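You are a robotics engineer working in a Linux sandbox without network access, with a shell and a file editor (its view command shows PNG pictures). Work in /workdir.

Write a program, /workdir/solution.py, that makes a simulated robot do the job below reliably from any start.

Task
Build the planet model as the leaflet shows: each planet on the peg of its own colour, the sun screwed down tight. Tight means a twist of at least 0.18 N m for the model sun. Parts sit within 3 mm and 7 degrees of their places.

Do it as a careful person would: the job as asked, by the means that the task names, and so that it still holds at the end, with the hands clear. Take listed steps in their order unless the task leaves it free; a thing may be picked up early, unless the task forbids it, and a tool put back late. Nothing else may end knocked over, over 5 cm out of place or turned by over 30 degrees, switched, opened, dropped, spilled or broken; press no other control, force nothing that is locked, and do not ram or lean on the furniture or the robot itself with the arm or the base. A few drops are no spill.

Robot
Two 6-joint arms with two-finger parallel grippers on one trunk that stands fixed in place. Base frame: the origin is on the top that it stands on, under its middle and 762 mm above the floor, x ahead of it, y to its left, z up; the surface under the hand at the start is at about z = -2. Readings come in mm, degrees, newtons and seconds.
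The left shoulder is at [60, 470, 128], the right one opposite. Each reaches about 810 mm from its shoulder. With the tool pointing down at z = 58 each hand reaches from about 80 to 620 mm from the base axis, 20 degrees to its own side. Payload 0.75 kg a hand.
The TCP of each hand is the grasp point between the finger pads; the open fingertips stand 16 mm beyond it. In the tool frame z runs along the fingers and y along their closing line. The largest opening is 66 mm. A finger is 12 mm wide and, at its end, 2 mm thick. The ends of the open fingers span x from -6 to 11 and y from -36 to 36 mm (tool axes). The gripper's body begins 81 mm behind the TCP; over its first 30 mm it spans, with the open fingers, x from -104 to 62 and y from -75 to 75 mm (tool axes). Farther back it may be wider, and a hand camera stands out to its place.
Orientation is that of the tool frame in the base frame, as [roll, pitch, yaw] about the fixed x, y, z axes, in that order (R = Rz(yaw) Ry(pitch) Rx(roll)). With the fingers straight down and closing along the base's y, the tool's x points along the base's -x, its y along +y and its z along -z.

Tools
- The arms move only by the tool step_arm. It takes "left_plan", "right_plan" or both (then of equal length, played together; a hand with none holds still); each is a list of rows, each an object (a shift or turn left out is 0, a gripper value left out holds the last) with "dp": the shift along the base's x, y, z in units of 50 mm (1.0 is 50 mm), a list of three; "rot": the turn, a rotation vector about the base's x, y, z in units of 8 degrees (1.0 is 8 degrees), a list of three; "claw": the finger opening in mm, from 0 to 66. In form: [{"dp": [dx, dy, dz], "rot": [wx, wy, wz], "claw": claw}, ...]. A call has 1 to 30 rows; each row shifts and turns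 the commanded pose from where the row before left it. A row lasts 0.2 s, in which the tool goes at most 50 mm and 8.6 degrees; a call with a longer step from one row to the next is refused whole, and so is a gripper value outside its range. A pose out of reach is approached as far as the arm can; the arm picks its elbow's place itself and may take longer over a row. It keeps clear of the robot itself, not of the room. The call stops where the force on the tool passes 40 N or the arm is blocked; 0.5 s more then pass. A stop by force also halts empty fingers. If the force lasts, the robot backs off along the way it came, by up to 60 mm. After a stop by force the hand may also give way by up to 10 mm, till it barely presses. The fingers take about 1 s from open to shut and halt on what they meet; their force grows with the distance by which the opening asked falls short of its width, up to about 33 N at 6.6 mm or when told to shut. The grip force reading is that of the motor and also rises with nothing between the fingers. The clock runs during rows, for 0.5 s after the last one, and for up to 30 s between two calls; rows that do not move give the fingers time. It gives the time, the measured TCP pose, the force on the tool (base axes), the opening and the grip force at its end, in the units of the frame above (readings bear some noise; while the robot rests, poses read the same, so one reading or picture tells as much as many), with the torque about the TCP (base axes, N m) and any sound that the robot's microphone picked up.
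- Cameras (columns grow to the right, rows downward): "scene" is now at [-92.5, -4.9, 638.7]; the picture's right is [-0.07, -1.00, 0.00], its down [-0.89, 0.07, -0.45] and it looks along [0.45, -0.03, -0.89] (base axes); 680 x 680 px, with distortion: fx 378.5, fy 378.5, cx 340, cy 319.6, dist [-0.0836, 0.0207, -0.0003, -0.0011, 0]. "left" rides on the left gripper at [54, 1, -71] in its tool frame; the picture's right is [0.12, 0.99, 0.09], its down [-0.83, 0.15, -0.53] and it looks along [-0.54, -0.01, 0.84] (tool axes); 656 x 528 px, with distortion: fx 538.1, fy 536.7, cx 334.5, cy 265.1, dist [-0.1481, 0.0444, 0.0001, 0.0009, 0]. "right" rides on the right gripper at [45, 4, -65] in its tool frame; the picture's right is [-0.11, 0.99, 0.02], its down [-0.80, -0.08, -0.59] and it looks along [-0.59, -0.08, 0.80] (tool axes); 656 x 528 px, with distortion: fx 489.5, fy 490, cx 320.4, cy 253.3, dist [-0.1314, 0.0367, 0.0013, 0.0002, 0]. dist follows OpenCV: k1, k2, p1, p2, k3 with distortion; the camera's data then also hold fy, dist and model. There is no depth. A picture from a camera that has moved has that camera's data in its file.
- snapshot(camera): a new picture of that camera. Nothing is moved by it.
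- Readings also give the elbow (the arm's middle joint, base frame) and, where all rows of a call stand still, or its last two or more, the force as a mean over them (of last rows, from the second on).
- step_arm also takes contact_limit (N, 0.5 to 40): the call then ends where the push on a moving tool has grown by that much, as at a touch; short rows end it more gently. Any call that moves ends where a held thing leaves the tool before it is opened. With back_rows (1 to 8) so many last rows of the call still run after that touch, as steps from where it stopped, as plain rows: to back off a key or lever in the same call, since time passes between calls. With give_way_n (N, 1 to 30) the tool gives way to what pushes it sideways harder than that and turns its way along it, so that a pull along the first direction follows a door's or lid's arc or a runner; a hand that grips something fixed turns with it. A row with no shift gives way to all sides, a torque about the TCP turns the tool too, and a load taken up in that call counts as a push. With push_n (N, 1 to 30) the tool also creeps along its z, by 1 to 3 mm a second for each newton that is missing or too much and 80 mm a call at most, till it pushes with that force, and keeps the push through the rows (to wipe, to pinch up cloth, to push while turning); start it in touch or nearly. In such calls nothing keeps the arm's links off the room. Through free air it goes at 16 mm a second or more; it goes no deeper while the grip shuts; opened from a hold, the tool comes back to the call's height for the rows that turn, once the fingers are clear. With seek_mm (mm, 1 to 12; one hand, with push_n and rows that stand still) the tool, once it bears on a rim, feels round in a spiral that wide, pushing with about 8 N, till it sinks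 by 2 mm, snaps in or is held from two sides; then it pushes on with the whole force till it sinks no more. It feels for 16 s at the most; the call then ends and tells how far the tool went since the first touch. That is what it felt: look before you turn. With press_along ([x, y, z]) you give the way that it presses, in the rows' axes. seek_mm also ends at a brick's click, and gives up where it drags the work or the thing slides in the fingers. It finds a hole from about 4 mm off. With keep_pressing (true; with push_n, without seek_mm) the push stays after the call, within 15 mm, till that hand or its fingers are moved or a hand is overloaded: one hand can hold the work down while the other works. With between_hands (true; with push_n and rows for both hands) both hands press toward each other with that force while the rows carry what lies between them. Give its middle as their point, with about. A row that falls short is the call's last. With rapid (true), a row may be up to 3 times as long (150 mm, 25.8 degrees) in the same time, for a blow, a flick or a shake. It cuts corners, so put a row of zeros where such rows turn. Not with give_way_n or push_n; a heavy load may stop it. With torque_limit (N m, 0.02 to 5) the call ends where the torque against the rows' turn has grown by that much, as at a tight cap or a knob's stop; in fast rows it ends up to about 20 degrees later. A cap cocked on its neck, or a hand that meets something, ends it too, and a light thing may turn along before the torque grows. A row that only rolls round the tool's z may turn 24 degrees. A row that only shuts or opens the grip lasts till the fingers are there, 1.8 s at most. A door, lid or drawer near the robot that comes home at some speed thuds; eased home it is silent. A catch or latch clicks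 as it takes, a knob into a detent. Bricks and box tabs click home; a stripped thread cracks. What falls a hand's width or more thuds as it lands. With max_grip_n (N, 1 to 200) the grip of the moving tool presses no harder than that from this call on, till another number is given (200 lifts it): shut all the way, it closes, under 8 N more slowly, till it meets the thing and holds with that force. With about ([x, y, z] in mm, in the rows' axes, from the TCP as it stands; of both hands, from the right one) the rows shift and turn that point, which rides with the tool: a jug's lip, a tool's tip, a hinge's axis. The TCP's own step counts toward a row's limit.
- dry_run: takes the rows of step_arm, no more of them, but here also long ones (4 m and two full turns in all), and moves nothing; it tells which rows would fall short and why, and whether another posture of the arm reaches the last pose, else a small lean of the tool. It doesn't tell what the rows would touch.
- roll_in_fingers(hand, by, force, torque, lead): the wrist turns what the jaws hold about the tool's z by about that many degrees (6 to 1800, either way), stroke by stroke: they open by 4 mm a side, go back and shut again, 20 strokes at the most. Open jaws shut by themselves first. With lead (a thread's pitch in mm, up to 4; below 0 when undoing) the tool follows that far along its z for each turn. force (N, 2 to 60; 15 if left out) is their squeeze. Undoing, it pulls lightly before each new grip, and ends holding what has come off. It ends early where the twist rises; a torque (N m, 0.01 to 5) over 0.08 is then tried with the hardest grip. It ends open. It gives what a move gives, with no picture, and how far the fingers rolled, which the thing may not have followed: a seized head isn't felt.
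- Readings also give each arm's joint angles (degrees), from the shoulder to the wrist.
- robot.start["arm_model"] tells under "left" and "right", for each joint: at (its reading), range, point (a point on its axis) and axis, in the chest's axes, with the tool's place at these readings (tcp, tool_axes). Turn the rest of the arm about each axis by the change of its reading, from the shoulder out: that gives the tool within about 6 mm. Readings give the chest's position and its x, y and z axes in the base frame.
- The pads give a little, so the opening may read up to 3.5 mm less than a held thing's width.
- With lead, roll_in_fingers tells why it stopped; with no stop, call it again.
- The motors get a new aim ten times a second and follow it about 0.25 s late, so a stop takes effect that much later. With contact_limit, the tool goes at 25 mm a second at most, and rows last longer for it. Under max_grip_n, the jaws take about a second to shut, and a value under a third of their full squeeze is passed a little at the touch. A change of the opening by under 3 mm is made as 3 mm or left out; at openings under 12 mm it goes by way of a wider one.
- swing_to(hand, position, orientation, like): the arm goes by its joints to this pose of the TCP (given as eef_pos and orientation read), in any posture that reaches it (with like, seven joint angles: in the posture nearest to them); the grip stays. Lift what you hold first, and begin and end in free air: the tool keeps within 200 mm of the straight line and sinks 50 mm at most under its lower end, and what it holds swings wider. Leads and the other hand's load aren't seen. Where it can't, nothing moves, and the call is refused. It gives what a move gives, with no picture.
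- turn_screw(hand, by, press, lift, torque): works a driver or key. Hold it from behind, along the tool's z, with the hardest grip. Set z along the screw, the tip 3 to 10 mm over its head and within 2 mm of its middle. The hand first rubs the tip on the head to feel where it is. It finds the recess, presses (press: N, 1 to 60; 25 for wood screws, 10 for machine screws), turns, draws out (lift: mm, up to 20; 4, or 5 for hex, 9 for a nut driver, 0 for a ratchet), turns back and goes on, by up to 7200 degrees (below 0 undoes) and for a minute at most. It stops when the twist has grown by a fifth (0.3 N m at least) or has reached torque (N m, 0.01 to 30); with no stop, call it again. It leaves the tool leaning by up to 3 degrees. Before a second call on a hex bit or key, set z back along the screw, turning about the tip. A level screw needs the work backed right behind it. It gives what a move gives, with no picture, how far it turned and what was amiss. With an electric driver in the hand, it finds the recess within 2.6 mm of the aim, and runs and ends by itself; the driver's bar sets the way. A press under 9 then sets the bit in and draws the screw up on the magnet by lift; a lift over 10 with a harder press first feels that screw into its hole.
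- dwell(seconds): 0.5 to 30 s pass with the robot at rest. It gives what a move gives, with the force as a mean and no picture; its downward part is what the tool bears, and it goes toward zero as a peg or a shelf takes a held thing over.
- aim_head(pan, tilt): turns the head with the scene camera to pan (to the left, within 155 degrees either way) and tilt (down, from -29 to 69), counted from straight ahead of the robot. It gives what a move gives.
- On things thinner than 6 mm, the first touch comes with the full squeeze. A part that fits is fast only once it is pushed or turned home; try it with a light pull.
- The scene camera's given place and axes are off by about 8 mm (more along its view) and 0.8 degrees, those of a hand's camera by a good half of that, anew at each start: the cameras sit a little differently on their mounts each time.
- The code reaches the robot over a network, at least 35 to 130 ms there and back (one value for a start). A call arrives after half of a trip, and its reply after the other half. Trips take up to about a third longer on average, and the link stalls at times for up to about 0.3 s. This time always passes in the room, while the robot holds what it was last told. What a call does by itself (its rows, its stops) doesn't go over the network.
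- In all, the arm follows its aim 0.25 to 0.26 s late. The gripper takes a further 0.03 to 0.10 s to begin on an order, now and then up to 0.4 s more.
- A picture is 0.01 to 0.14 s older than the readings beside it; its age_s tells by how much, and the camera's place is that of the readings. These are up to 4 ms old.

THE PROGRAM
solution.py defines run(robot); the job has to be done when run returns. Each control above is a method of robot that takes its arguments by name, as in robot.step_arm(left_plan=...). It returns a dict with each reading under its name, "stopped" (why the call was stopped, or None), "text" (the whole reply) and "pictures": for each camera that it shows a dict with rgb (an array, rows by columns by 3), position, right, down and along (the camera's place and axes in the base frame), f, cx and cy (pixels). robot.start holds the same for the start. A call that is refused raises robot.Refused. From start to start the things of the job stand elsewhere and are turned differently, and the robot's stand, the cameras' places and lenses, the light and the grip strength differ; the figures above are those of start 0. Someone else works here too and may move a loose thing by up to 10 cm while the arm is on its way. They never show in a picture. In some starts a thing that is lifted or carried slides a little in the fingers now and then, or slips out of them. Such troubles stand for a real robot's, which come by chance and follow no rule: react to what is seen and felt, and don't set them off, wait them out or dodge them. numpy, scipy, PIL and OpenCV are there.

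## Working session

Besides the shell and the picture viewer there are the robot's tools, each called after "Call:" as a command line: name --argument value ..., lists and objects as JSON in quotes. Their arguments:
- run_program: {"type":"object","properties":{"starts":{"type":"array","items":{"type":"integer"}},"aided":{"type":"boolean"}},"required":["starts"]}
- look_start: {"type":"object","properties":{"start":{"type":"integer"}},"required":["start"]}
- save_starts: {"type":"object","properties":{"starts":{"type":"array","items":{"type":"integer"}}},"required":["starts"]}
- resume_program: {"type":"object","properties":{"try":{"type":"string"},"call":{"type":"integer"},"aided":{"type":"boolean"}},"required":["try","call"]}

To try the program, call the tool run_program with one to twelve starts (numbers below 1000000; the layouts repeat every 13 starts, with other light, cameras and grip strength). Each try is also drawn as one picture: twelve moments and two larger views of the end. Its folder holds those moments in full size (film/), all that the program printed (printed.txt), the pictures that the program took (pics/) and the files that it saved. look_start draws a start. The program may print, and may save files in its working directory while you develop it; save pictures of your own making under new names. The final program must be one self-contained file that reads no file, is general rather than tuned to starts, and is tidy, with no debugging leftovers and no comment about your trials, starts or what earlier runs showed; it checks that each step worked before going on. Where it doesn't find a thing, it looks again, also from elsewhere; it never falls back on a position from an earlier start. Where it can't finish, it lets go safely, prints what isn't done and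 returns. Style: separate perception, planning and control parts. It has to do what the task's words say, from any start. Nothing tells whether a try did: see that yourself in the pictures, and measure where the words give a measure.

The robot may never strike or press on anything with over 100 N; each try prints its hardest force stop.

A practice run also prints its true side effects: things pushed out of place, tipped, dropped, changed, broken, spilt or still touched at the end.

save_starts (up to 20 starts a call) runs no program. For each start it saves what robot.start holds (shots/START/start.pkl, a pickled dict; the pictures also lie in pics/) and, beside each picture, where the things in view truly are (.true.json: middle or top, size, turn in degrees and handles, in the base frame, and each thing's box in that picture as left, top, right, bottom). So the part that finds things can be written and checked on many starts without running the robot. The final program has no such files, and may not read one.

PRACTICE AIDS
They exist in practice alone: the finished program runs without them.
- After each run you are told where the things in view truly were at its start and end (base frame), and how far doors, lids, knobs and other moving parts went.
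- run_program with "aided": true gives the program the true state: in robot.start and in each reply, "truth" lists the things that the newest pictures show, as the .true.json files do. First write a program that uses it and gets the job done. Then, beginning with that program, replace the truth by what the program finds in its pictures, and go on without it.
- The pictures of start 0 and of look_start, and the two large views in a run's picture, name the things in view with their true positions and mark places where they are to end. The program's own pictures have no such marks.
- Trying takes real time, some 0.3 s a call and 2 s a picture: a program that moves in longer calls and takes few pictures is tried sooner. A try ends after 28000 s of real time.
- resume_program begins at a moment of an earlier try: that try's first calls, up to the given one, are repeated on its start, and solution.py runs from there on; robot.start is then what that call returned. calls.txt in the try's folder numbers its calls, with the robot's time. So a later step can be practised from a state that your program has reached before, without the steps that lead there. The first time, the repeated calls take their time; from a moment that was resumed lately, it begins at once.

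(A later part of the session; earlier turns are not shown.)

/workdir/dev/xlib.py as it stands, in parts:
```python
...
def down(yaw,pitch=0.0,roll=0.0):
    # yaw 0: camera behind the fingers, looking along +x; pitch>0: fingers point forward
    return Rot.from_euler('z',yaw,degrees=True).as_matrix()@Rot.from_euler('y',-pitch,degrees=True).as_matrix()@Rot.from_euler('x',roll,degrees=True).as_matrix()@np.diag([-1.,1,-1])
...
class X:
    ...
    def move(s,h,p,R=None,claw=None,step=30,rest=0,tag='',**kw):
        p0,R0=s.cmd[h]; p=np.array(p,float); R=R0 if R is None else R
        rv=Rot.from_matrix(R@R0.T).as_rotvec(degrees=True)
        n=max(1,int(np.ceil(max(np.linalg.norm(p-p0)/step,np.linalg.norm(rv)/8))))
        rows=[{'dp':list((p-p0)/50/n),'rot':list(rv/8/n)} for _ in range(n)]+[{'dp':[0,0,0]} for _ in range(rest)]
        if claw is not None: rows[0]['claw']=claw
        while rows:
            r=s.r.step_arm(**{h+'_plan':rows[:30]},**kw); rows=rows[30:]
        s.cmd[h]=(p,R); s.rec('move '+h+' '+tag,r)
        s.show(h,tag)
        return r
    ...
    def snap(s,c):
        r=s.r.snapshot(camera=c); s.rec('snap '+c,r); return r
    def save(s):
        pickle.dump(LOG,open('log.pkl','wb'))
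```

View /tmp/a.png

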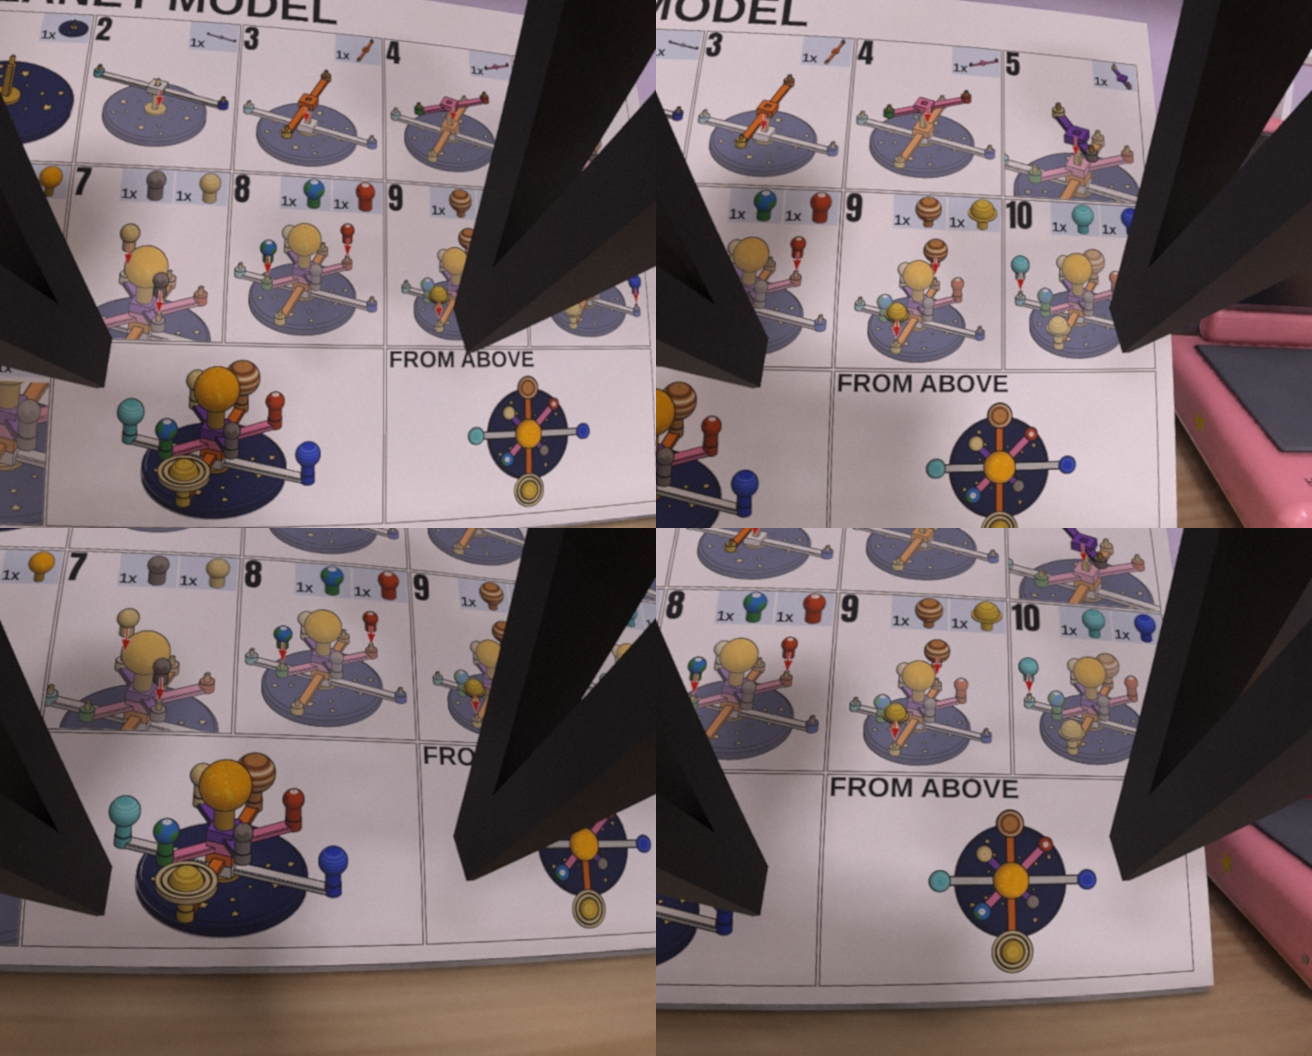

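View /tmp/b.png

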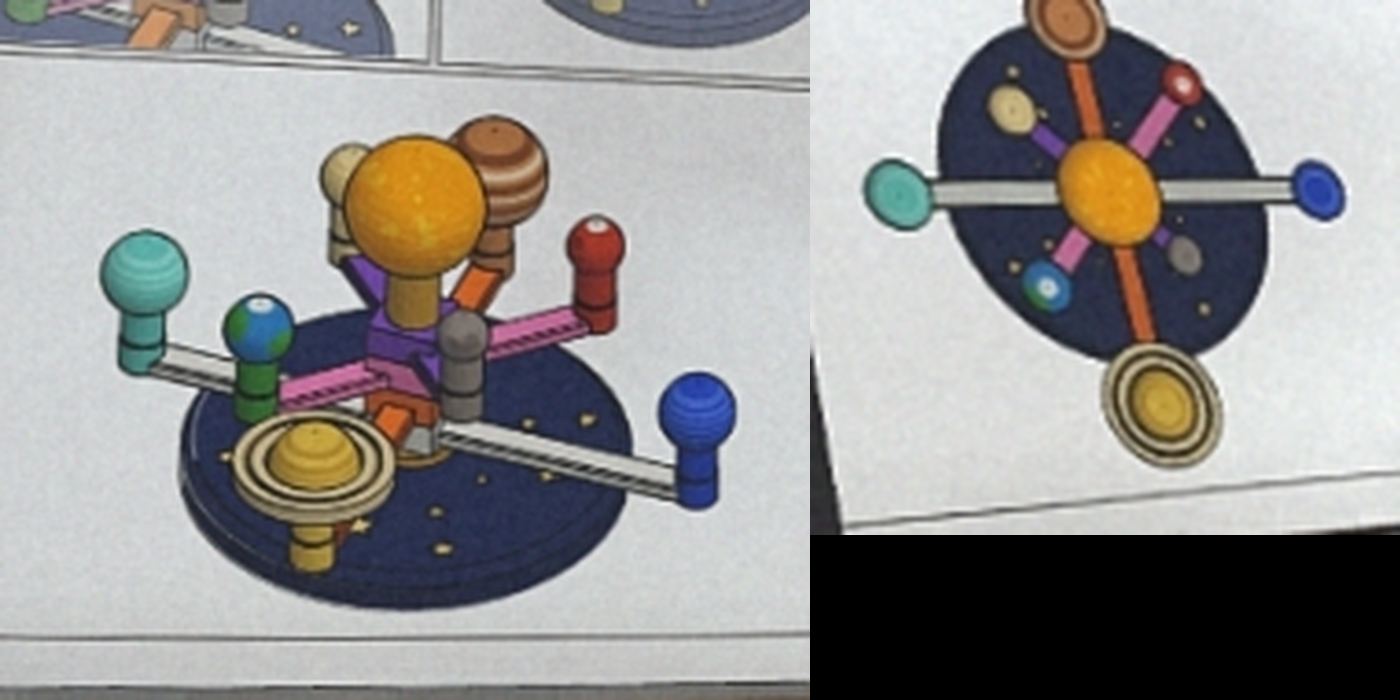

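```bash
cd /workdir && cat > dev/vis.py <<'E'
import numpy as np, cv2, pickle
from scipy.spatial.transform import Rotation as Rot
np.set_printoptions(precision=2,suppress=True,linewidth=200)
def K_of(p): return np.array([[p['f'],0,p['cx']],[0,p.get('fy',p['f']),p['cy']],[0,0,1.]]),np.array(p.get('dist',np.zeros(5)),float)
def Rc(p):
    R=np.c_[p['right'],p['down'],p['along']]; u,_,v=np.linalg.svd(R); return u@v
def proj(p,P,R=None,c=None):
    R=Rc(p) if R is None else R; c=p['position'] if c is None else c
    Q=(np.atleast_2d(P)-c)@R
    K,D=K_of(p)
    return cv2.projectPoints(Q.reshape(-1,1,3).astype(float),np.zeros(3),np.zeros(3),K,D)[0].reshape(-1,2)
def norm(p,uv):
    K,D=K_of(p)
    return cv2.undistortPointsIter(np.array(uv,float).reshape(-1,1,2),K,D,None,None,(3,30,1e-9)).reshape(-1,2)
def onplane(p,uv,z,R=None,c=None):
    R=Rc(p) if R is None else R; c=p['position'] if c is None else c
    n=norm(p,uv); d=np.c_[n,np.ones(len(n))]@R.T
    return c+d*((z-c[2])/d[:,2])[:,None]
E
python3 - <<'E'
import sys; sys.path.insert(0,'/workdir/dev')
from vis import *
out=[]
for s in range(13):
    d=pickle.load(open(f'/workdir/shots/{s}/start.pkl','rb')); p=d['pictures']['scene']
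    ys,zs=np.meshgrid(np.linspace(260,-330,440),np.linspace(290,-20,280))
    P=np.stack([510+zs*0.5,ys,zs],-1).reshape(-1,3)
    uv=proj(p,P).reshape(280,440,2).astype(np.float32)
    out.append(cv2.remap(p['rgb'],uv[...,0],uv[...,1],cv2.INTER_CUBIC))
out=out[1:]
cv2.imwrite('/tmp/a.png',np.vstack([np.hstack(out[i*3:i*3+3]) for i in range(4)])[...,::-1])
E
```

```text
(no output)
```

View /tmp/a.png

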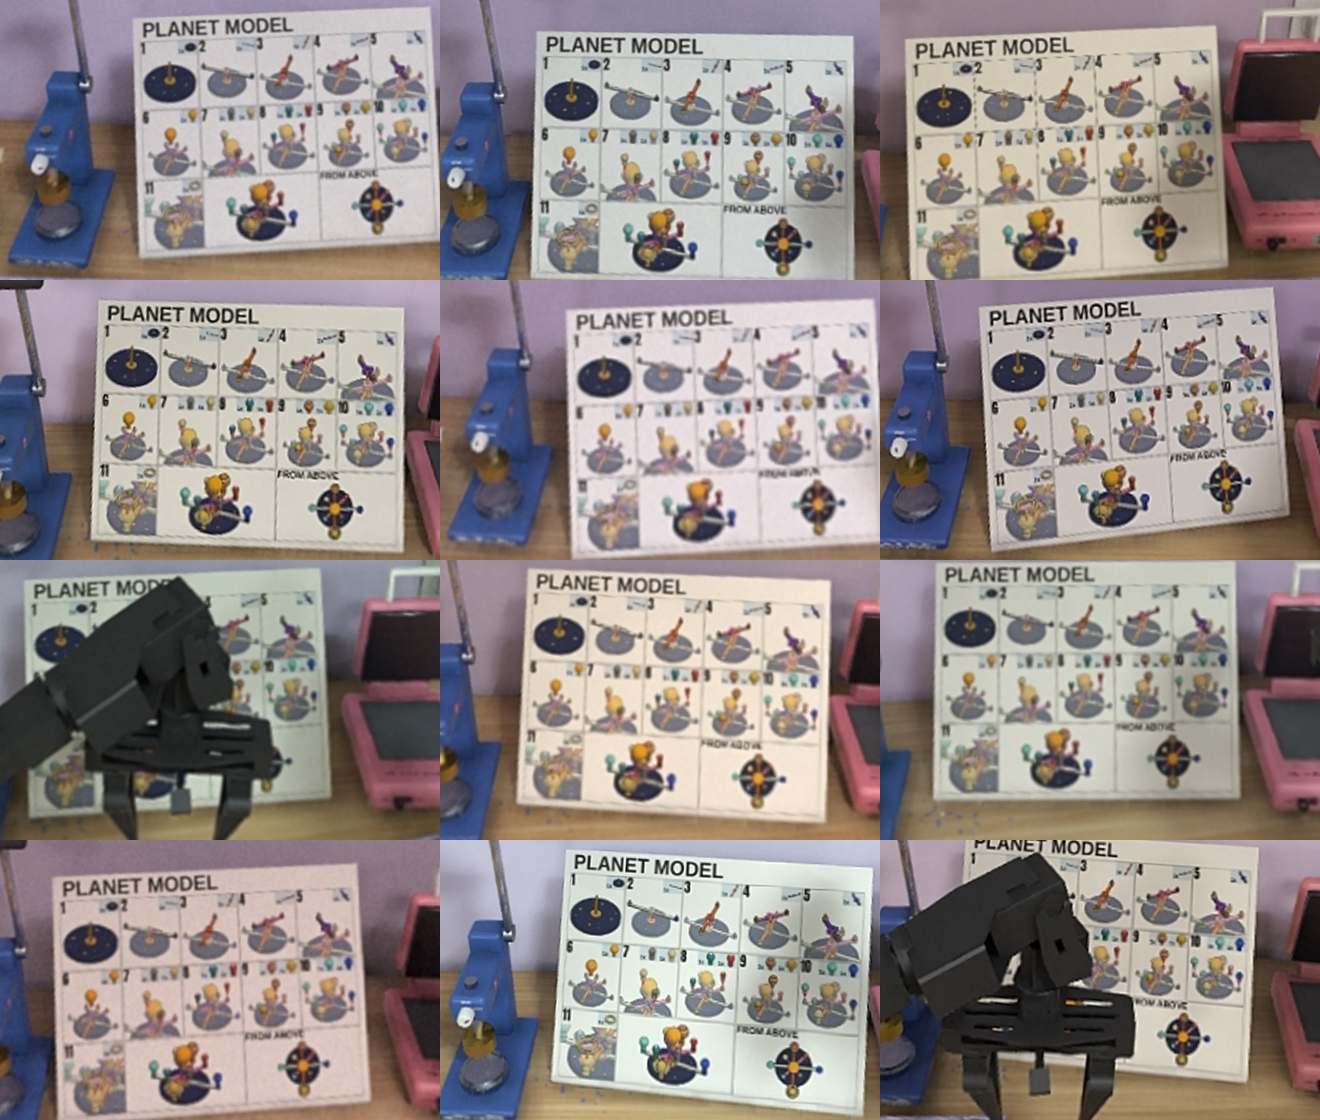

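```bash
cd /workdir && cat > dev/e2.py <<'E'
def run(robot):
    x=X(robot); T=x.truth
    try:
        b=np.array(T['star base']['centre']); c=np.array([b[0],b[1],15.])
        for h,sg in (('left',-1),('right',1)):
            def view(yaw,pitch,roll,d,off=(0,0)):
                R=down(yaw*sg,pitch,roll)
                cam=c+np.r_[off,0]-R@np.array([-0.58,0,0.81])*d
                p=cam-R@np.array([50,0,-68.])
                p[2]=max(p[2],125)
                x.move(h,p,R,rest=1); x.snap(h)
            x.move(h,[300,-sg*200,220],down(0))
            for v in [(0,0,0,230),(0,-25,0,220),(45,-25,0,220),(90,-20,0,220),(120,0,0,220),(90,0,0,220),(45,0,0,220),(45,0,20,220),(45,0,-20,220),(45,20,0,300),(45,0,0,320),(-40,0,0,220),(-40,-20,0,220),(0,20,0,260),(20,0,0,220)]:
                view(*v)
            p,R=x.cmd[h]
            for d in ([2,0,0],[4,0,0],[6,0,0],[4,0,0],[2,0,0],[0,0,0],[-3,0,0],[-3,0,3],[-3,0,8],[-3,0,14],[-3,0,8],[-3,0,0]):
                x.move(h,p+np.array(d),R,rest=1,tag='small'); x.snap(h)
            for w in (40,20,0):
                x.move(h,p,R,claw=w,rest=5,tag='claw'); x.snap(h)
            x.move(h,[300,-sg*300,220],down(0),claw=66)
    finally: x.save()
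E
cat dev/xlib.py dev/e2.py > solution.py; sed -i 's/^        s.show(h,tag)/        if tag: s.show(h,tag)/' solution.py
```

```text
(no output)
```

Call:
run_program --starts '[0,7,5]' --aided true

```text
start 0: the program ran to its end; ended at 100 s after 124 calls; force stops 0; side effects: none; picture: runs/004_start0/film.png
truly, at the start (base frame, mm): star base middle [290.0, -23.0, 39.0], turned -55.0 degrees; white orbit arm middle [214.0, 232.0, 22.0], turned 89.0 degrees; orange orbit arm middle [264.0, 261.0, 22.0], turned -86.0 degrees; pink orbit arm middle [311.0, 263.0, 22.0], turned 89.0 degrees; purple orbit arm middle [381.0, 286.0, 22.0], turned 90.0 degrees; planet mercury middle [186.0, -267.0, 18.0], turned 18.0 degrees; planet venus middle [280.0, -408.0, 20.0], turned -91.0 degrees; planet earth middle [222.0, -388.0, 20.0], turned -110.0 degrees; planet mars middle [342.0, -284.0, 19.0], turned -68.0 degrees; planet jupiter middle [288.0, -314.0, 27.0], turned 134.0 degrees; planet saturn middle [189.0, -333.0, 24.0], turned 173.0 degrees; planet uranus middle [272.0, -227.0, 23.0], turned 22.0 degrees; planet neptune middle [339.0, -209.0, 22.0], turned 119.0 degrees; planet ring middle [377.0, 175.0, 16.0], turned -79.0 degrees; model sun middle [365.0, -386.0, 38.0], turned 50.0 degrees; crank sharpener crank middle [518.0, 412.0, 90.0], turned to -0.0 degrees (shut 0.0, open 360.0)
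truly, at the end (base frame, mm): star base middle [251.0, 22.0, 39.0], turned -50.0 degrees; white orbit arm middle [214.0, 232.0, 22.0], turned 89.0 degrees; orange orbit arm middle [264.0, 261.0, 22.0], turned -86.0 degrees; pink orbit arm middle [311.0, 263.0, 22.0], turned 89.0 degrees; purple orbit arm middle [381.0, 286.0, 22.0], turned 90.0 degrees; planet mercury middle [186.0, -267.0, 18.0], turned 18.0 degrees; planet venus middle [280.0, -408.0, 20.0], turned -91.0 degrees; planet earth middle [222.0, -388.0, 20.0], turned -110.0 degrees; planet mars middle [342.0, -284.0, 19.0], turned -68.0 degrees; planet jupiter middle [288.0, -314.0, 27.0], turned 134.0 degrees; planet saturn middle [189.0, -333.0, 24.0], turned 173.0 degrees; planet uranus middle [272.0, -227.0, 23.0], turned 22.0 degrees; planet neptune middle [339.0, -209.0, 22.0], turned 119.0 degrees; planet ring middle [377.0, 175.0, 16.0], turned -79.0 degrees; model sun middle [365.0, -386.0, 38.0], turned 50.0 degrees; parts tray middle [278.0, -316.0, 5.0], turned -78.0 degrees
truly, parts that move: crank sharpener crank turns from 0 (shut) to 360 (open) degrees: -0 at the start, -0 to -0 on the way, -0 at the end; motif dial turns from 0 (shut) to 70 (open) degrees: 70 at the start, 70 to 70 on the way, 70 at the end
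0.07, -0.01] w 66.0 0.0 J [69.3, 19.6, 0.0, 83.5, -0.7, 77.3, 49.1] None []
100 small right t 82.8 cmd [221.08 -49.54 125.2 ] err [-0.48 -2.26 -2.  ] rot [-0.55 -0.52  0.3 ] F [-1.5, -2.0, -0.6] T [0.03, -0.05, 0.02] w 66.0 0.2 J [69.3, 19.6, 0.0, 83.4, -0.7, 77.3, 49.1] None []
102 small right t 83.9 cmd [219.08 -49.54 125.2 ] err [ 0.82 -1.96 -2.1 ] rot [-0.55 -0.52  0.2 ] F [0.0, -0.2, 0.9] T [0.0, -0.01, 0.01] w 66.0 0.1 J [69.4, 19.6, 0.0, 83.4, -0.7, 77.3, 49.2] None []
104 small right t 84.9 cmd [217.08 -49.54 125.2 ] err [ 0.32 -1.06 -2.2 ] rot [-0.55 -0.52  0.3 ] F [0.9, 0.8, -0.1] T [-0.01, -0.05, 0.02] w 66.0 0.0 J [69.7, 19.7, 0.0, 83.4, -0.7, 77.3, 49.5] None []
106 small right t 85.9 cmd [214.08 -49.54 125.2 ] err [ 0.42 -1.06 -3.3 ] rot [-0.81 -0.4   0.3 ] F [1.0, 2.7, 0.3] T [-0.09, 0.01, -0.03] w 66.0 0.0 J [70.1, 19.7, 0.0, 83.6, -0.7, 77.3, 49.8] None []
108 small right t 86.9 cmd [214.08 -49.54 128.2 ] err [ 0.42 -1.66 -6.4 ] rot [-0.94 -0.34  0.3 ] F [-0.4, 0.4, -1.5] T [0.1, -0.07, 0.03] w 66.0 0.0 J [70.1, 19.7, 0.0, 83.6, -0.7, 77.5, 49.8] None []
110 small right t 87.9 cmd [214.08 -49.54 133.2 ] err [-0.08 -2.96 -9.  ] rot [-1.42 -0.2   0.3 ] F [-0.9, -1.5, -2.4] T [0.1, -0.08, 0.0] w 66.0 0.1 J [70.1, 19.7, 0.0, 83.2, -0.7, 78.4, 49.8] None []
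112 small right t 89.0 cmd [214.08 -49.54 139.2 ] err [ -0.08  -2.66 -11.4 ] rot [-1.55 -0.14  0.31] F [0.3, -0.2, -2.1] T [0.05, -0.05, 0.04] w 66.0 0.0 J [70.1, 19.7, 0.0, 82.5, -0.7, 79.3, 49.9] None []
114 small right t 90.0 cmd [214.08 -49.54 133.2 ] err [ 0.22 -1.46 -6.4 ] rot [-1.16 -0.32  0.3 ] F [2.0, 1.0, 0.1] T [-0.04, -0.01, 0.03] w 66.0 0.1 J [70.1, 19.7, 0.0, 82.7, -0.7, 78.7, 49.9] None []
116 small right t 91.0 cmd [214.08 -49.54 125.2 ] err [ 0.42 -0.76 -2.8 ] rot [-0.78 -0.5   0.3 ] F [0.4, 1.7, 1.2] T [-0.1, 0.02, 0.01] w 66.0 0.1 J [70.1, 19.7, 0.0, 83.6, -0.7, 77.3, 49.9] None []
118 claw right t 92.8 cmd [217.08 -49.54 125.2 ] err [-2.28 -1.36 -4.2 ] rot [-0.75 -0.27  0.1 ] F [-0.7, -0.5, -0.4] T [0.08, 0.02, 0.0] w 40.0 0.0 J [69.9, 19.7, 0.0, 83.8, -0.5, 77.2, 49.9] None []
120 claw right t 95.0 cmd [217.08 -49.54 125.2 ] err [-2.08 -0.76 -4.3 ] rot [-0.53 -0.3   0.1 ] F [0.6, 1.7, 0.6] T [-0.04, 0.06, 0.03] w 20.0 0.1 J [69.9, 19.7, 0.0, 83.8, -0.5, 77.0, 49.9] None []
122 claw right t 97.4 cmd [217.08 -49.54 125.2 ] err [-1.88 -1.06 -4.3 ] rot [-0.62 -0.33  0.1 ] F [-0.1, -1.0, 0.3] T [0.1, -0.01, 0.01] w 0.0 25.8 J [69.9, 19.7, 0.0, 83.8, -0.6, 77.1, 49.9] None []

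start 7: the program ran to its end; ended at 99 s after 124 calls; force stops 0; side effects: none; picture: runs/004_start7/film.png
truly, at the start (base frame, mm): star base middle [289.0, -9.0, 38.0], turned -71.0 degrees; white orbit arm middle [211.0, 214.0, 22.0], turned 100.0 degrees; orange orbit arm middle [271.0, 239.0, 22.0], turned -79.0 degrees; pink orbit arm middle [314.0, 254.0, 22.0], turned -83.0 degrees; purple orbit arm middle [363.0, 268.0, 22.0], turned -84.0 degrees; planet mercury middle [279.0, -318.0, 17.0], turned -14.0 degrees; planet venus middle [301.0, -467.0, 19.0], turned -160.0 degrees; planet earth middle [369.0, -444.0, 19.0], turned -106.0 degrees; planet mars middle [431.0, -319.0, 18.0], turned -24.0 degrees; planet jupiter middle [341.0, -356.0, 27.0], turned -21.0 degrees; planet saturn middle [284.0, -373.0, 23.0], turned 122.0 degrees; planet uranus middle [399.0, -270.0, 22.0], turned 123.0 degrees; planet neptune middle [324.0, -300.0, 21.0], turned -6.0 degrees; planet ring middle [384.0, 159.0, 16.0], turned 87.0 degrees; model sun middle [434.0, -408.0, 37.0], turned -17.0 degrees; parts tray middle [291.0, 227.0, 7.0], turned -80.0 degrees
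truly, at the end (base frame, mm): star base middle [289.0, -9.0, 38.0], turned -71.0 degrees; white orbit arm middle [211.0, 214.0, 22.0], turned 100.0 degrees; orange orbit arm middle [271.0, 239.0, 22.0], turned -79.0 degrees; pink orbit arm middle [314.0, 254.0, 22.0], turned -83.0 degrees; purple orbit arm middle [363.0, 268.0, 22.0], turned -84.0 degrees; planet mercury middle [279.0, -318.0, 17.0], turned -14.0 degrees; planet venus middle [301.0, -467.0, 19.0], turned -160.0 degrees; planet earth middle [369.0, -444.0, 19.0], turned -106.0 degrees; planet mars middle [431.0, -319.0, 18.0], turned -24.0 degrees; planet jupiter middle [341.0, -356.0, 27.0], turned -21.0 degrees; planet saturn middle [284.0, -373.0, 23.0], turned 122.0 degrees; planet uranus middle [399.0, -270.0, 22.0], turned 123.0 degrees; planet neptune middle [324.0, -300.0, 21.0], turned -6.0 degrees; planet ring middle [384.0, 159.0, 16.0], turned 87.0 degrees; model sun middle [434.0, -408.0, 37.0], turned -17.0 degrees; motif dial middle [462.0, 308.0, 139.0], turned to 0.0 degrees (shut 0.0, open 70.0)
truly, parts that move: motif dial turns from 0 (shut) to 70 (open) degrees: 0 at the start, 0 to 0 on the way, 0 at the end
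07, -0.04, 0.0] w 66.0 0.1 J [69.4, 20.5, 0.0, 82.5, 1.5, 74.7, 55.8] None []
100 small right t 81.8 cmd [220.08 -35.54 125.2 ] err [-1.88 -0.76 -3.7 ] rot [ 2.71  0.7  -6.8 ] F [-1.1, -2.8, -0.2] T [0.09, -0.04, -0.05] w 66.0 0.1 J [69.4, 20.6, 0.0, 82.4, 1.5, 74.7, 55.8] None []
102 small right t 82.8 cmd [218.08 -35.54 125.2 ] err [-0.88 -0.46 -3.9 ] rot [ 2.71  0.7  -6.9 ] F [-0.1, -0.9, -1.2] T [-0.02, -0.03, -0.04] w 66.0 0.1 J [69.4, 20.6, 0.0, 82.4, 1.5, 74.7, 55.9] None []
104 small right t 83.8 cmd [216.08 -35.54 125.2 ] err [-0.58  0.14 -4.  ] rot [ 2.71  0.7  -6.8 ] F [-0.4, -0.3, -0.1] T [0.01, -0.03, 0.01] w 66.0 0.2 J [69.7, 20.6, 0.0, 82.4, 1.5, 74.7, 56.1] None []
106 small right t 84.9 cmd [213.08 -35.54 125.2 ] err [-0.28  1.24 -3.9 ] rot [ 2.71  0.7  -6.8 ] F [1.2, 0.5, 0.4] T [-0.05, 0.0, 0.03] w 66.0 0.0 J [70.0, 20.6, 0.0, 82.4, 1.5, 74.7, 56.4] None []
108 small right t 85.9 cmd [213.08 -35.54 128.2 ] err [-0.98  0.84 -7.  ] rot [ 2.49  0.74 -6.9 ] F [0.6, -0.4, -0.7] T [0.1, 0.0, -0.02] w 66.0 0.1 J [70.1, 20.6, 0.0, 82.4, 1.5, 74.9, 56.5] None []
110 small right t 86.9 cmd [213.08 -35.54 133.2 ] err [ -1.18  -0.56 -10.1 ] rot [ 2.02  0.92 -6.8 ] F [-0.4, -0.9, -1.9] T [0.1, 0.0, 0.03] w 66.0 0.0 J [70.1, 20.6, 0.0, 82.0, 1.5, 75.8, 56.5] None []
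112 small right t 87.9 cmd [213.08 -35.54 139.2 ] err [ -1.18  -0.36 -11.9 ] rot [ 1.8   0.96 -6.81] F [-0.3, -0.5, -1.0] T [0.08, 0.0, 0.02] w 66.0 0.1 J [70.1, 20.6, 0.0, 81.2, 1.5, 76.9, 56.6] None []
114 small right t 88.9 cmd [213.08 -35.54 133.2 ] err [-0.98  1.24 -6.6 ] rot [ 2.27  0.78 -6.9 ] F [0.9, 3.2, 0.2] T [-0.08, 0.05, 0.01] w 66.0 0.1 J [70.1, 20.6, 0.0, 81.3, 1.5, 76.2, 56.6] None []
116 small right t 89.9 cmd [213.08 -35.54 125.2 ] err [-0.58  1.44 -3.5 ] rot [ 2.71  0.7  -6.9 ] F [0.9, 1.6, 0.9] T [-0.06, 0.04, 0.0] w 66.0 0.1 J [70.1, 20.6, 0.0, 82.3, 1.5, 74.8, 56.6] None []
118 claw right t 91.7 cmd [216.08 -35.54 125.2 ] err [-3.68  1.44 -3.5 ] rot [ 2.71  0.7  -6.8 ] F [-0.3, 0.3, 1.3] T [-0.06, -0.01, -0.02] w 40.0 0.0 J [70.1, 20.6, 0.0, 82.3, 1.6, 74.8, 56.5] None []
120 claw right t 93.9 cmd [216.08 -35.54 125.2 ] err [-3.18  1.14 -3.7 ] rot [ 2.68  0.8  -6.8 ] F [0.2, 0.0, 0.2] T [-0.05, -0.02, -0.01] w 20.0 0.1 J [70.0, 20.6, 0.0, 82.3, 1.6, 74.8, 56.3] None []
122 claw right t 95.9 cmd [216.08 -35.54 125.2 ] err [-3.28  1.14 -3.7 ] rot [ 2.68  0.8  -6.7 ] F [-0.6, 0.0, -0.3] T [-0.06, -0.02, 0.01] w 0.0 25.7 J [70.0, 20.6, 0.0, 82.3, 1.6, 74.8, 56.3] None []

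start 5: the program ran to its end; ended at 106 s after 124 calls; force stops 0; side effects: none; picture: runs/004_start5/film.png
truly, at the start (base frame, mm): star base middle [338.0, -100.0, 31.0], turned -127.0 degrees; white orbit arm middle [256.0, 170.0, 15.0], turned -96.0 degrees; orange orbit arm middle [307.0, 174.0, 15.0], turned -96.0 degrees; pink orbit arm middle [358.0, 180.0, 15.0], turned -96.0 degrees; purple orbit arm middle [408.0, 176.0, 15.0], turned -96.0 degrees; planet mercury middle [235.0, -473.0, 11.0], turned -86.0 degrees; planet venus middle [378.0, -391.0, 13.0], turned -86.0 degrees; planet earth middle [226.0, -326.0, 13.0], turned -86.0 degrees; planet mars middle [309.0, -469.0, 12.0], turned -86.0 degrees; planet jupiter middle [304.0, -395.0, 20.0], turned -86.0 degrees; planet saturn middle [231.0, -400.0, 17.0], turned -86.0 degrees; planet uranus middle [373.0, -317.0, 16.0], turned -86.0 degrees; planet neptune middle [300.0, -322.0, 15.0], turned -86.0 degrees; planet ring middle [397.0, 77.0, 10.0], turned -96.0 degrees; model sun middle [379.0, -461.0, 30.0], turned -86.0 degrees; parts tray middle [304.0, -395.0, -1.0], turned -86.0 degrees
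truly, at the end (base frame, mm): star base middle [338.0, -100.0, 31.0], turned -127.0 degrees; white orbit arm middle [256.0, 170.0, 15.0], turned -96.0 degrees; orange orbit arm middle [307.0, 174.0, 15.0], turned -96.0 degrees; pink orbit arm middle [358.0, 180.0, 15.0], turned -96.0 degrees; purple orbit arm middle [408.0, 176.0, 15.0], turned -96.0 degrees; planet mercury middle [235.0, -473.0, 11.0], turned -86.0 degrees; planet venus middle [378.0, -391.0, 13.0], turned -86.0 degrees; planet earth middle [226.0, -326.0, 13.0], turned -86.0 degrees; planet mars middle [309.0, -469.0, 12.0], turned -86.0 degrees; planet jupiter middle [304.0, -395.0, 20.0], turned -86.0 degrees; planet saturn middle [231.0, -400.0, 17.0], turned -86.0 degrees; planet uranus middle [373.0, -317.0, 16.0], turned -86.0 degrees; planet neptune middle [300.0, -322.0, 15.0], turned -86.0 degrees; planet ring middle [397.0, 77.0, 10.0], turned -96.0 degrees; model sun middle [379.0, -461.0, 30.0], turned -86.0 degrees; parts tray middle [304.0, -395.0, -1.0], turned -86.0 degrees
.4, -0.4, 73.0, 39.0] None []
100 small right t 88.8 cmd [ 269.08 -126.54  125.2 ] err [-0.58 -1.46 -2.  ] rot [-0.31 -0.32 -0.1 ] F [-0.8, -1.4, 0.2] T [-0.02, -0.05, -0.01] w 66.1 0.0 J [58.8, 10.8, 0.0, 96.4, -0.4, 73.0, 39.0] None []
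102 small right t 89.9 cmd [ 267.08 -126.54  125.2 ] err [ 1.22 -1.26 -2.  ] rot [-0.31 -0.32 -0.2 ] F [-0.4, 0.0, -0.3] T [0.02, -0.02, -0.01] w 66.1 0.1 J [58.9, 10.8, 0.0, 96.4, -0.4, 73.0, 39.1] None []
104 small right t 91.0 cmd [ 265.08 -126.54  125.2 ] err [ 1.12 -0.06 -2.  ] rot [-0.31 -0.32 -0.1 ] F [1.1, 1.0, 0.6] T [-0.05, -0.02, 0.01] w 66.1 0.0 J [59.2, 10.8, 0.0, 96.4, -0.4, 73.0, 39.5] None []
106 small right t 92.1 cmd [ 262.08 -126.54  125.2 ] err [ 1.32  0.04 -3.4 ] rot [-0.6  -0.11 -0.1 ] F [0.5, 2.2, 0.6] T [-0.06, 0.04, 0.03] w 66.1 0.0 J [59.6, 10.8, 0.0, 96.7, -0.4, 73.0, 39.8] None []
108 small right t 93.2 cmd [ 262.08 -126.54  128.2 ] err [ 1.02 -0.46 -6.4 ] rot [-0.73 -0.05 -0.1 ] F [0.9, 1.3, -0.6] T [0.03, -0.06, 0.04] w 66.1 0.0 J [59.6, 10.8, 0.0, 96.7, -0.4, 73.2, 39.8] None []
110 small right t 94.3 cmd [ 262.08 -126.54  133.2 ] err [ -0.18  -2.76 -11.  ] rot [-1.4   0.34 -0.19] F [-1.1, -0.5, -2.0] T [0.04, -0.03, 0.04] w 66.1 0.1 J [59.6, 10.8, 0.0, 96.7, -0.4, 74.0, 39.8] None []
112 small right t 95.3 cmd [ 262.08 -126.54  139.2 ] err [ -0.18  -2.86 -11.6 ] rot [-1.49  0.31 -0.19] F [0.2, 0.7, -1.9] T [0.03, -0.05, 0.02] w 66.1 0.1 J [59.6, 10.5, 0.0, 95.9, -0.4, 75.1, 39.8] None []
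114 small right t 96.5 cmd [ 262.08 -126.54  133.2 ] err [ 1.22 -0.36 -5.5 ] rot [-0.82 -0.08 -0.2 ] F [1.3, 2.4, -0.1] T [-0.08, 0.0, 0.01] w 66.1 0.0 J [59.6, 10.5, 0.0, 95.9, -0.4, 74.3, 39.8] None []
116 small right t 97.5 cmd [ 262.08 -126.54  125.2 ] err [ 0.92 -0.56 -2.4 ] rot [-0.56 -0.2  -0.1 ] F [1.7, 1.2, 1.5] T [-0.08, 0.04, 0.03] w 66.1 0.0 J [59.6, 10.5, 0.0, 96.8, -0.4, 73.0, 39.8] None []
118 claw right t 99.4 cmd [ 265.08 -126.54  125.2 ] err [-1.88 -0.66 -2.4 ] rot [-0.41 -0.04  0.  ] F [1.1, -0.3, 0.8] T [-0.03, 0.06, 0.01] w 39.9 0.0 J [59.5, 10.5, 0.0, 96.8, -0.2, 73.0, 39.5] None []
120 claw right t 101.7 cmd [ 265.08 -126.54  125.2 ] err [-1.88 -0.66 -2.4 ] rot [-0.41 -0.04  0.  ] F [0.2, 0.5, 0.3] T [-0.05, 0.05, 0.0] w 20.1 0.1 J [59.5, 10.5, 0.0, 96.8, -0.3, 73.0, 39.5] None []
122 claw right t 104.0 cmd [ 265.08 -126.54  125.2 ] err [-1.78 -0.66 -2.4 ] rot [-0.41 -0.04  0.  ] F [-0.5, -1.4, -0.4] T [-0.02, 0.05, -0.03] w 0.0 25.0 J [59.5, 10.5, 0.0, 96.8, -0.3, 73.0, 39.5] None []
```

```bash
cd /workdir && cat >> dev/vis.py <<'E'
def stars(rgb):
    f=cv2.GaussianBlur(rgb.astype(np.float32),(0,0),0.8)
    r,g,b=f[...,0],f[...,1],f[...,2]
    navy=((b-r)/(b+r+10)>0.17)&(g<b)
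    n,lab,st,cen=cv2.connectedComponentsWithStats((~navy).astype(np.uint8),connectivity=8)
    out=[]
    for i in range(1,n):
        x,y,w,h,a=st[i]
        if a<6 or a>9000 or x<3 or y<3 or x+w>rgb.shape[1]-3 or y+h>rgb.shape[0]-3: continue
        sl=(slice(y-3,y+h+3),slice(x-3,x+w+3)); m=(lab[sl]==i).astype(np.uint8)
        v=rgb[sl][...,0].astype(np.float32)
        ring=(cv2.dilate(m,np.ones((7,7)))>0)&navy[sl]
        lo=np.median(v[ring]); hi=np.percentile(v[m>0],90)
        if hi<lo*1.8+10: continue
        wgt=np.clip(((v-lo)/(hi-lo)-0.15)/0.6,0,1)*cv2.dilate(m,np.ones((3,3)))
        yy,xx=np.mgrid[sl]
        out.append(((wgt*xx).sum()/wgt.sum(),(wgt*yy).sum()/wgt.sum(),wgt.sum()))
    return np.array(out).reshape(-1,3)
E
python3 - <<'E'
import sys; sys.path.insert(0,'/workdir/dev')
from vis import *
ims=[]
for s in (0,7,5):
    L=pickle.load(open(f'runs/004_start{s}/log.pkl','rb'))
    last=None
    for i,(tag,c,r) in enumerate(L):
        for t in r.get('truth',[]):
            if t['name']=='star base' and t['centre']!=last: print(s,i,tag,r.get('t'),t['centre'],t['yaw'],c['left'][0],c['right'][0]); last=t['centre']
    i=5; r=L[i][2]; p=r['pictures']['left']; t=[t for t in r['truth'] if t['name']=='star base'][0]
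    a=np.radians(t['yaw']); ex=np.array([np.cos(a),np.sin(a),0]); ey=np.array([-np.sin(a),np.cos(a),0])
    xs,ys=np.meshgrid(np.linspace(-110,110,440),np.linspace(110,-110,440))
    P=np.array([*t['centre'][:2],t['foot_top_z'][0]+14])+xs[...,None]*ex+ys[...,None]*ey
    uv=proj(p,P.reshape(-1,3)).reshape(440,440,2).astype(np.float32)
    ims.append(cv2.remap(p['rgb'],uv[...,0],uv[...,1],cv2.INTER_CUBIC))
    if s==7:
        for i,(tag,c,r) in enumerate(L):
            if tag.startswith('move') and 'small' not in tag and 'claw' not in tag:
                h=tag.split()[1]; print(i,h,np.array(r[h+'_eef_pos'])-c[h][0],Rot.from_matrix(Rot.from_euler('xyz',r[h+'_orientation'],degrees=True).as_matrix()@c[h][1].T).as_rotvec(degrees=True),r[h+'_joint angles'],r['stopped'],[l for l in r['text'].split('\n') if not l.startswith(('left','right','t:','chest','head'))])
cv2.imwrite('/tmp/a.png',np.hstack(ims)[...,::-1])
E
```

```text
0 0 start 0.0 [290.0, -23.0, 39.0] -55.0 [394.7 471.  202.6] [ 348.1 -377.7  323.4]
0 2 move left  5.1 [252.0, 21.0, 39.0] -50.0 [206.6 -23.  133.3] [ 348.1 -377.7  323.4]
0 3 snap left None [251.0, 22.0, 39.0] -50.0 [206.6 -23.  133.3] [ 348.1 -377.7  323.4]
7 0 start 0.0 [289.0, -9.0, 38.0] -71.0 [287.9   8.9 227.4] [ 270.9 -319.1  334.8]
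1 left [ 0.3 -2.1  0.2] [0.  0.2 0. ] [48.5, 0.8, 0.0, 90.5, 0.2, 88.8, 48.4] None []
2 left [-2.   5.1  1.5] [-0.2 -0.2 -0.1] [73.2, 28.5, 0.0, 66.9, -0.1, 84.3, 73.1] None []
4 left [0.36 3.3  2.63] [-0.18 -0.2   0.58] [58.6, 46.3, 0.0, 36.1, 22.6, 109.3, 64.5] None []
6 left [ -3.6  -10.1    0.93] [-1.1  0.3 29.4] [59.4, 56.8, 0.0, 16.2, 21.1, 122.8, 52.7] None []
8 left [-18.3  -28.53  -0.79] [ 2.49  4.26 70.45] [59.6, 59.2, 0.0, 12.1, 20.5, 124.7, 49.1] None []
10 left [-22.3 -22.8  -8. ] [18.51 22.42 64.67] [52.8, 46.5, 0.0, 43.0, 20.7, 109.2, 2.5] None []
12 left [-20.9 -22.   -4.1] [ 4.99 27.26 64.29] [53.3, 27.9, 0.0, 74.7, 25.5, 85.0, 24.9] None []
14 left [-21.83 -22.07  -1.2 ] [-15.61  21.1   64.46] [63.6, 13.4, 0.0, 96.2, 22.2, 54.9, 73.7] None []
16 left [-22.08 -19.92   4.  ] [-32.22   5.32  61.5 ] [76.3, 19.6, 0.0, 83.0, -3.2, 66.6, 95.7] None []
18 left [-21.48 -22.82   1.3 ] [-0.65 36.57 59.81] [50.4, 12.4, 0.0, 105.0, 51.0, 56.7, 46.2] None []
20 left [-18.48 -22.22   3.76] [-30.52  35.6   51.7 ] [74.1, -11.8, 0.0, 128.6, 13.5, 26.3, 80.5] None []
22 left [-22.92 -19.08   5.4 ] [-16.47  21.01  64.29] [66.7, -1.4, 0.0, 98.5, 18.7, 64.8, 81.7] None []
24 left [-27.75   8.28  20.  ] [-22.67 -11.87  47.64] [80.8, 24.6, 0.0, 75.0, -18.7, 62.9, 175.2] None []
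26 left [-27.21   3.85  11.01] [-7.92 -0.46 53.73] [68.9, 17.0, 0.0, 85.3, 6.0, 51.2, 159.4] None []
28 left [-27.51   3.3   16.2 ] [-38.99   6.13  36.47] [92.5, 10.6, 0.0, 99.8, -31.4, 49.2, 153.1] None []
30 left [-28.18   7.86  21.8 ] [-20.96  14.53  47.89] [68.5, 8.3, 0.0, 98.7, 16.2, 52.7, 89.6] None []
62 left [-27.9   4.9  20.2] [-24.7    7.36  47.97] [22.0, -27.1, 0.0, 117.3, 22.2, 77.7, 68.3] None []
63 right [-0.9 -1.6  1. ] [-0.3  0.  -0.1] [48.4, 0.2, 0.0, 91.2, -0.2, 88.9, 48.5] None []
64 right [-1.  -4.9 -4.2] [-0.6 -0.2 -0. ] [72.5, 25.6, 0.0, 72.8, -0.3, 82.1, 72.6] None []
66 right [ 1.96 -2.   -3.07] [-0.73 -0.4  -0.26] [57.8, 42.1, 0.0, 45.0, 21.2, 106.1, 61.7] None []
68 right [-0.8   1.1  -3.67] [ 0.    0.14 -8.24] [60.6, 53.5, 0.0, 23.7, 12.2, 125.4, 28.8] None []
70 right [ -0.5    1.03 -13.99] [-1.28  1.96 -8.11] [63.8, 45.6, 0.0, 40.3, -5.4, 115.1, -19.9] None []
72 right [ -2.1   0.6 -13.6] [-3.04  4.3  -6.93] [55.2, 28.8, 0.0, 71.1, 2.1, 85.0, -58.3] None []
74 right [ -0.4   0.  -11.5] [-1.05  4.47 -6.55] [57.7, 21.6, 0.0, 82.3, 3.4, 79.2, -26.6] None []
76 right [ -0.83  -0.13 -10.7 ] [ 1.38  2.82 -6.93] [65.5, 18.4, 0.0, 87.0, 3.3, 74.3, 26.5] None []
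78 right [-1.78  1.92 -9.7 ] [-0.44  4.42 -6.98] [52.1, 14.8, 0.0, 95.4, 24.5, 69.4, 6.0] None []
80 right [-3.28 -0.38 -3.  ] [ 4.08  0.7  -6.13] [77.7, 26.8, 0.0, 73.9, -14.1, 88.3, 40.7] None []
82 right [-2.58  1.52 -3.94] [ 3.2   3.63 -5.18] [77.9, -9.1, 0.0, 121.1, -10.8, 50.2, 44.5] None []
84 right [-2.42 -2.32 -1.  ] [ 2.32  2.06 -6.6 ] [68.8, 4.1, 0.0, 89.4, 2.7, 85.1, 30.2] None []
86 right [-0.65 -0.78 -4.  ] [ 1.   -2.73 -6.67] [72.6, 38.0, 0.0, 53.4, -2.4, 86.9, 119.3] None []
88 right [ -0.11   2.05 -15.29] [-1.93 -0.5  -7.84] [60.8, 31.5, 0.0, 64.8, 18.0, 79.2, 106.1] None []
90 right [ -3.11   3.   -12.2 ] [ 3.64 -0.51 -5.35] [88.5, 22.6, 0.0, 83.4, -21.5, 73.0, 100.6] None []
92 right [-3.08 -2.06 -3.4 ] [ 2.74  0.61 -6.79] [69.9, 19.9, 0.0, 83.3, 1.4, 74.4, 56.3] None []
124 right [ 0.1  3.8 -3.7] [ 2.72  0.24 -6.71] [34.4, -12.8, 0.0, 106.2, 2.3, 85.2, 40.8] None []
5 0 start 0.0 [338.0, -100.0, 31.0] -127.0 [396.5 471.1 292.5] [ 317.8 -411.7  297.8]
```

View /tmp/a.png

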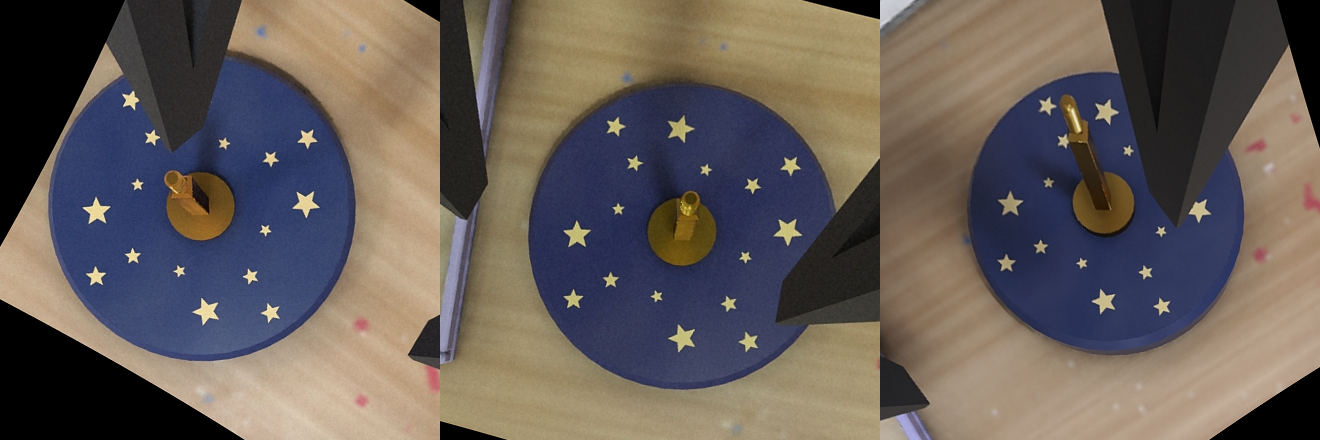

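```bash
cd /workdir && cat >> dev/vis.py <<'E'
def sym(q):
    q=np.array(q,float).reshape(-1,2); z=q[:,0]+1j*q[:,1]
    z=np.concatenate([z*1j**k for k in range(4)]); return np.c_[z.real,z.imag,np.zeros(len(z))]
PAT=sym([(53,1),(54.5,33.5),(35.5,24),(12,31.5)])
def match(p,z=12,yaw=None,PAT=PAT,s=1.0):
    S=stars(p['rgb'])
    if len(S)<5: return None
    W=onplane(p,S[:,:2],z); w=W[:,0]+1j*W[:,1]; m=PAT[:,0]+1j*PAT[:,1]
    best=(0,)
    idx=np.argsort(-S[:,2])[:12]
    for i in idx:
        for j in idx:
            if j<=i or abs(w[i]-w[j])<30: continue
            for a in range(4):
                for b in range(16):
                    if a==b: continue
                    k=(w[j]-w[i])/(m[b]-m[a])
                    if not 0.8<abs(k)<1.2: continue
                    t=w[i]-k*m[a]; d=np.abs((k*m+t)[:,None]-w[None]).min(1)
                    sc=np.exp(-(d/3)**2).sum()
                    if sc>best[0]: best=(sc,k,t)
    if best[0]<4: return None
    _,k,t=best
    if yaw is not None: k*=1j**np.round((yaw-np.degrees(np.angle(k)))/90)
    D=np.abs((k*m+t)[:,None]-w[None]); mi=np.where(D.min(1)<4)[0]; di=D.argmin(1)[mi]
    K,Dd=K_of(p)
    Rb=Rot.from_euler('z',np.angle(k)).as_matrix(); R0=Rc(p).T@Rb; t0=Rc(p).T@(np.array([t.real,t.imag,z])-p['position'])
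    rv=cv2.Rodrigues(R0)[0]; tv=t0.reshape(3,1).copy()
    for it in range(3):
        if len(mi)<5: return None
        ok,rv,tv=cv2.solvePnP(PAT[mi]*s,S[di,:2].copy(),K,Dd,rv,tv,True)
        uv=cv2.projectPoints(PAT*s,rv,tv,K,Dd)[0].reshape(-1,2)
        D=np.linalg.norm(uv[:,None]-S[None,:,:2],axis=2); mi=np.where(D.min(1)<(5,3,2)[it])[0]; di=D.argmin(1)[mi]
    if len(mi)<5: return None
    return dict(mi=mi,uv=S[di,:2],area=S[di,2],rv=rv.ravel(),tv=tv.ravel(),K=K,D=Dd)
E
cat > dev/ba.py <<'E'
import sys; sys.path.insert(0,'/workdir/dev')
from vis import *
from scipy.optimize import least_squares
V=[]
for s,yaw in ((0,-50),(7,-71),(5,-127)):
    L=pickle.load(open(f'runs/004_start{s}/log.pkl','rb'))
    for i,(tag,c,r) in enumerate(L):
        if tag.startswith('snap'):
            h=tag.split()[1]; m=match(r['pictures'][h],yaw=yaw)
            if m: m.update(s=s,i=i,h=h,rd=L[i-1][2],tag=L[i-1][0],cam={k:v for k,v in r['pictures'][h].items() if k!='rgb'},am=L[0][2]['arm_model'][h]); V.append(m)
            else: print('none',s,i)
U=[v for v in V if len(v['mi'])>=9 and 'small' not in v['tag']]
def res(q):
    P=sym(np.r_[53,1,q]); out=[]
    for v in U:
        ok,rv,tv=cv2.solvePnP(P[v['mi']],v['uv'].copy(),v['K'],v['D'],v['rv'].copy(),v['tv'].copy(),True)
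        out.append((cv2.projectPoints(P[v['mi']],rv,tv,v['K'],v['D'])[0].reshape(-1,2)-v['uv']).ravel())
    return np.concatenate(out)
o=least_squares(res,PAT[1:4,:2].ravel(),loss='soft_l1',f_scale=0.2,diff_step=1e-4)
print(len(U),o.x,np.median(np.abs(o.fun)),o.fun.std())
P=sym(np.r_[53,1,o.x]); print(np.hypot(P[:4,0],P[:4,1]),np.degrees(np.arctan2(P[:4,1],P[:4,0])))
pickle.dump(V,open('/tmp/V.pkl','wb'))
E
python3 dev/ba.py
```

```text
none 0 61
none 0 121
none 5 123
90 [54.49 33.91 35.59 24.01 12.12 32.05] 0.03707787735119439 0.061089568570084754
[53.01 64.18 42.93 34.26] [ 1.08 31.89 34.   69.29]
```

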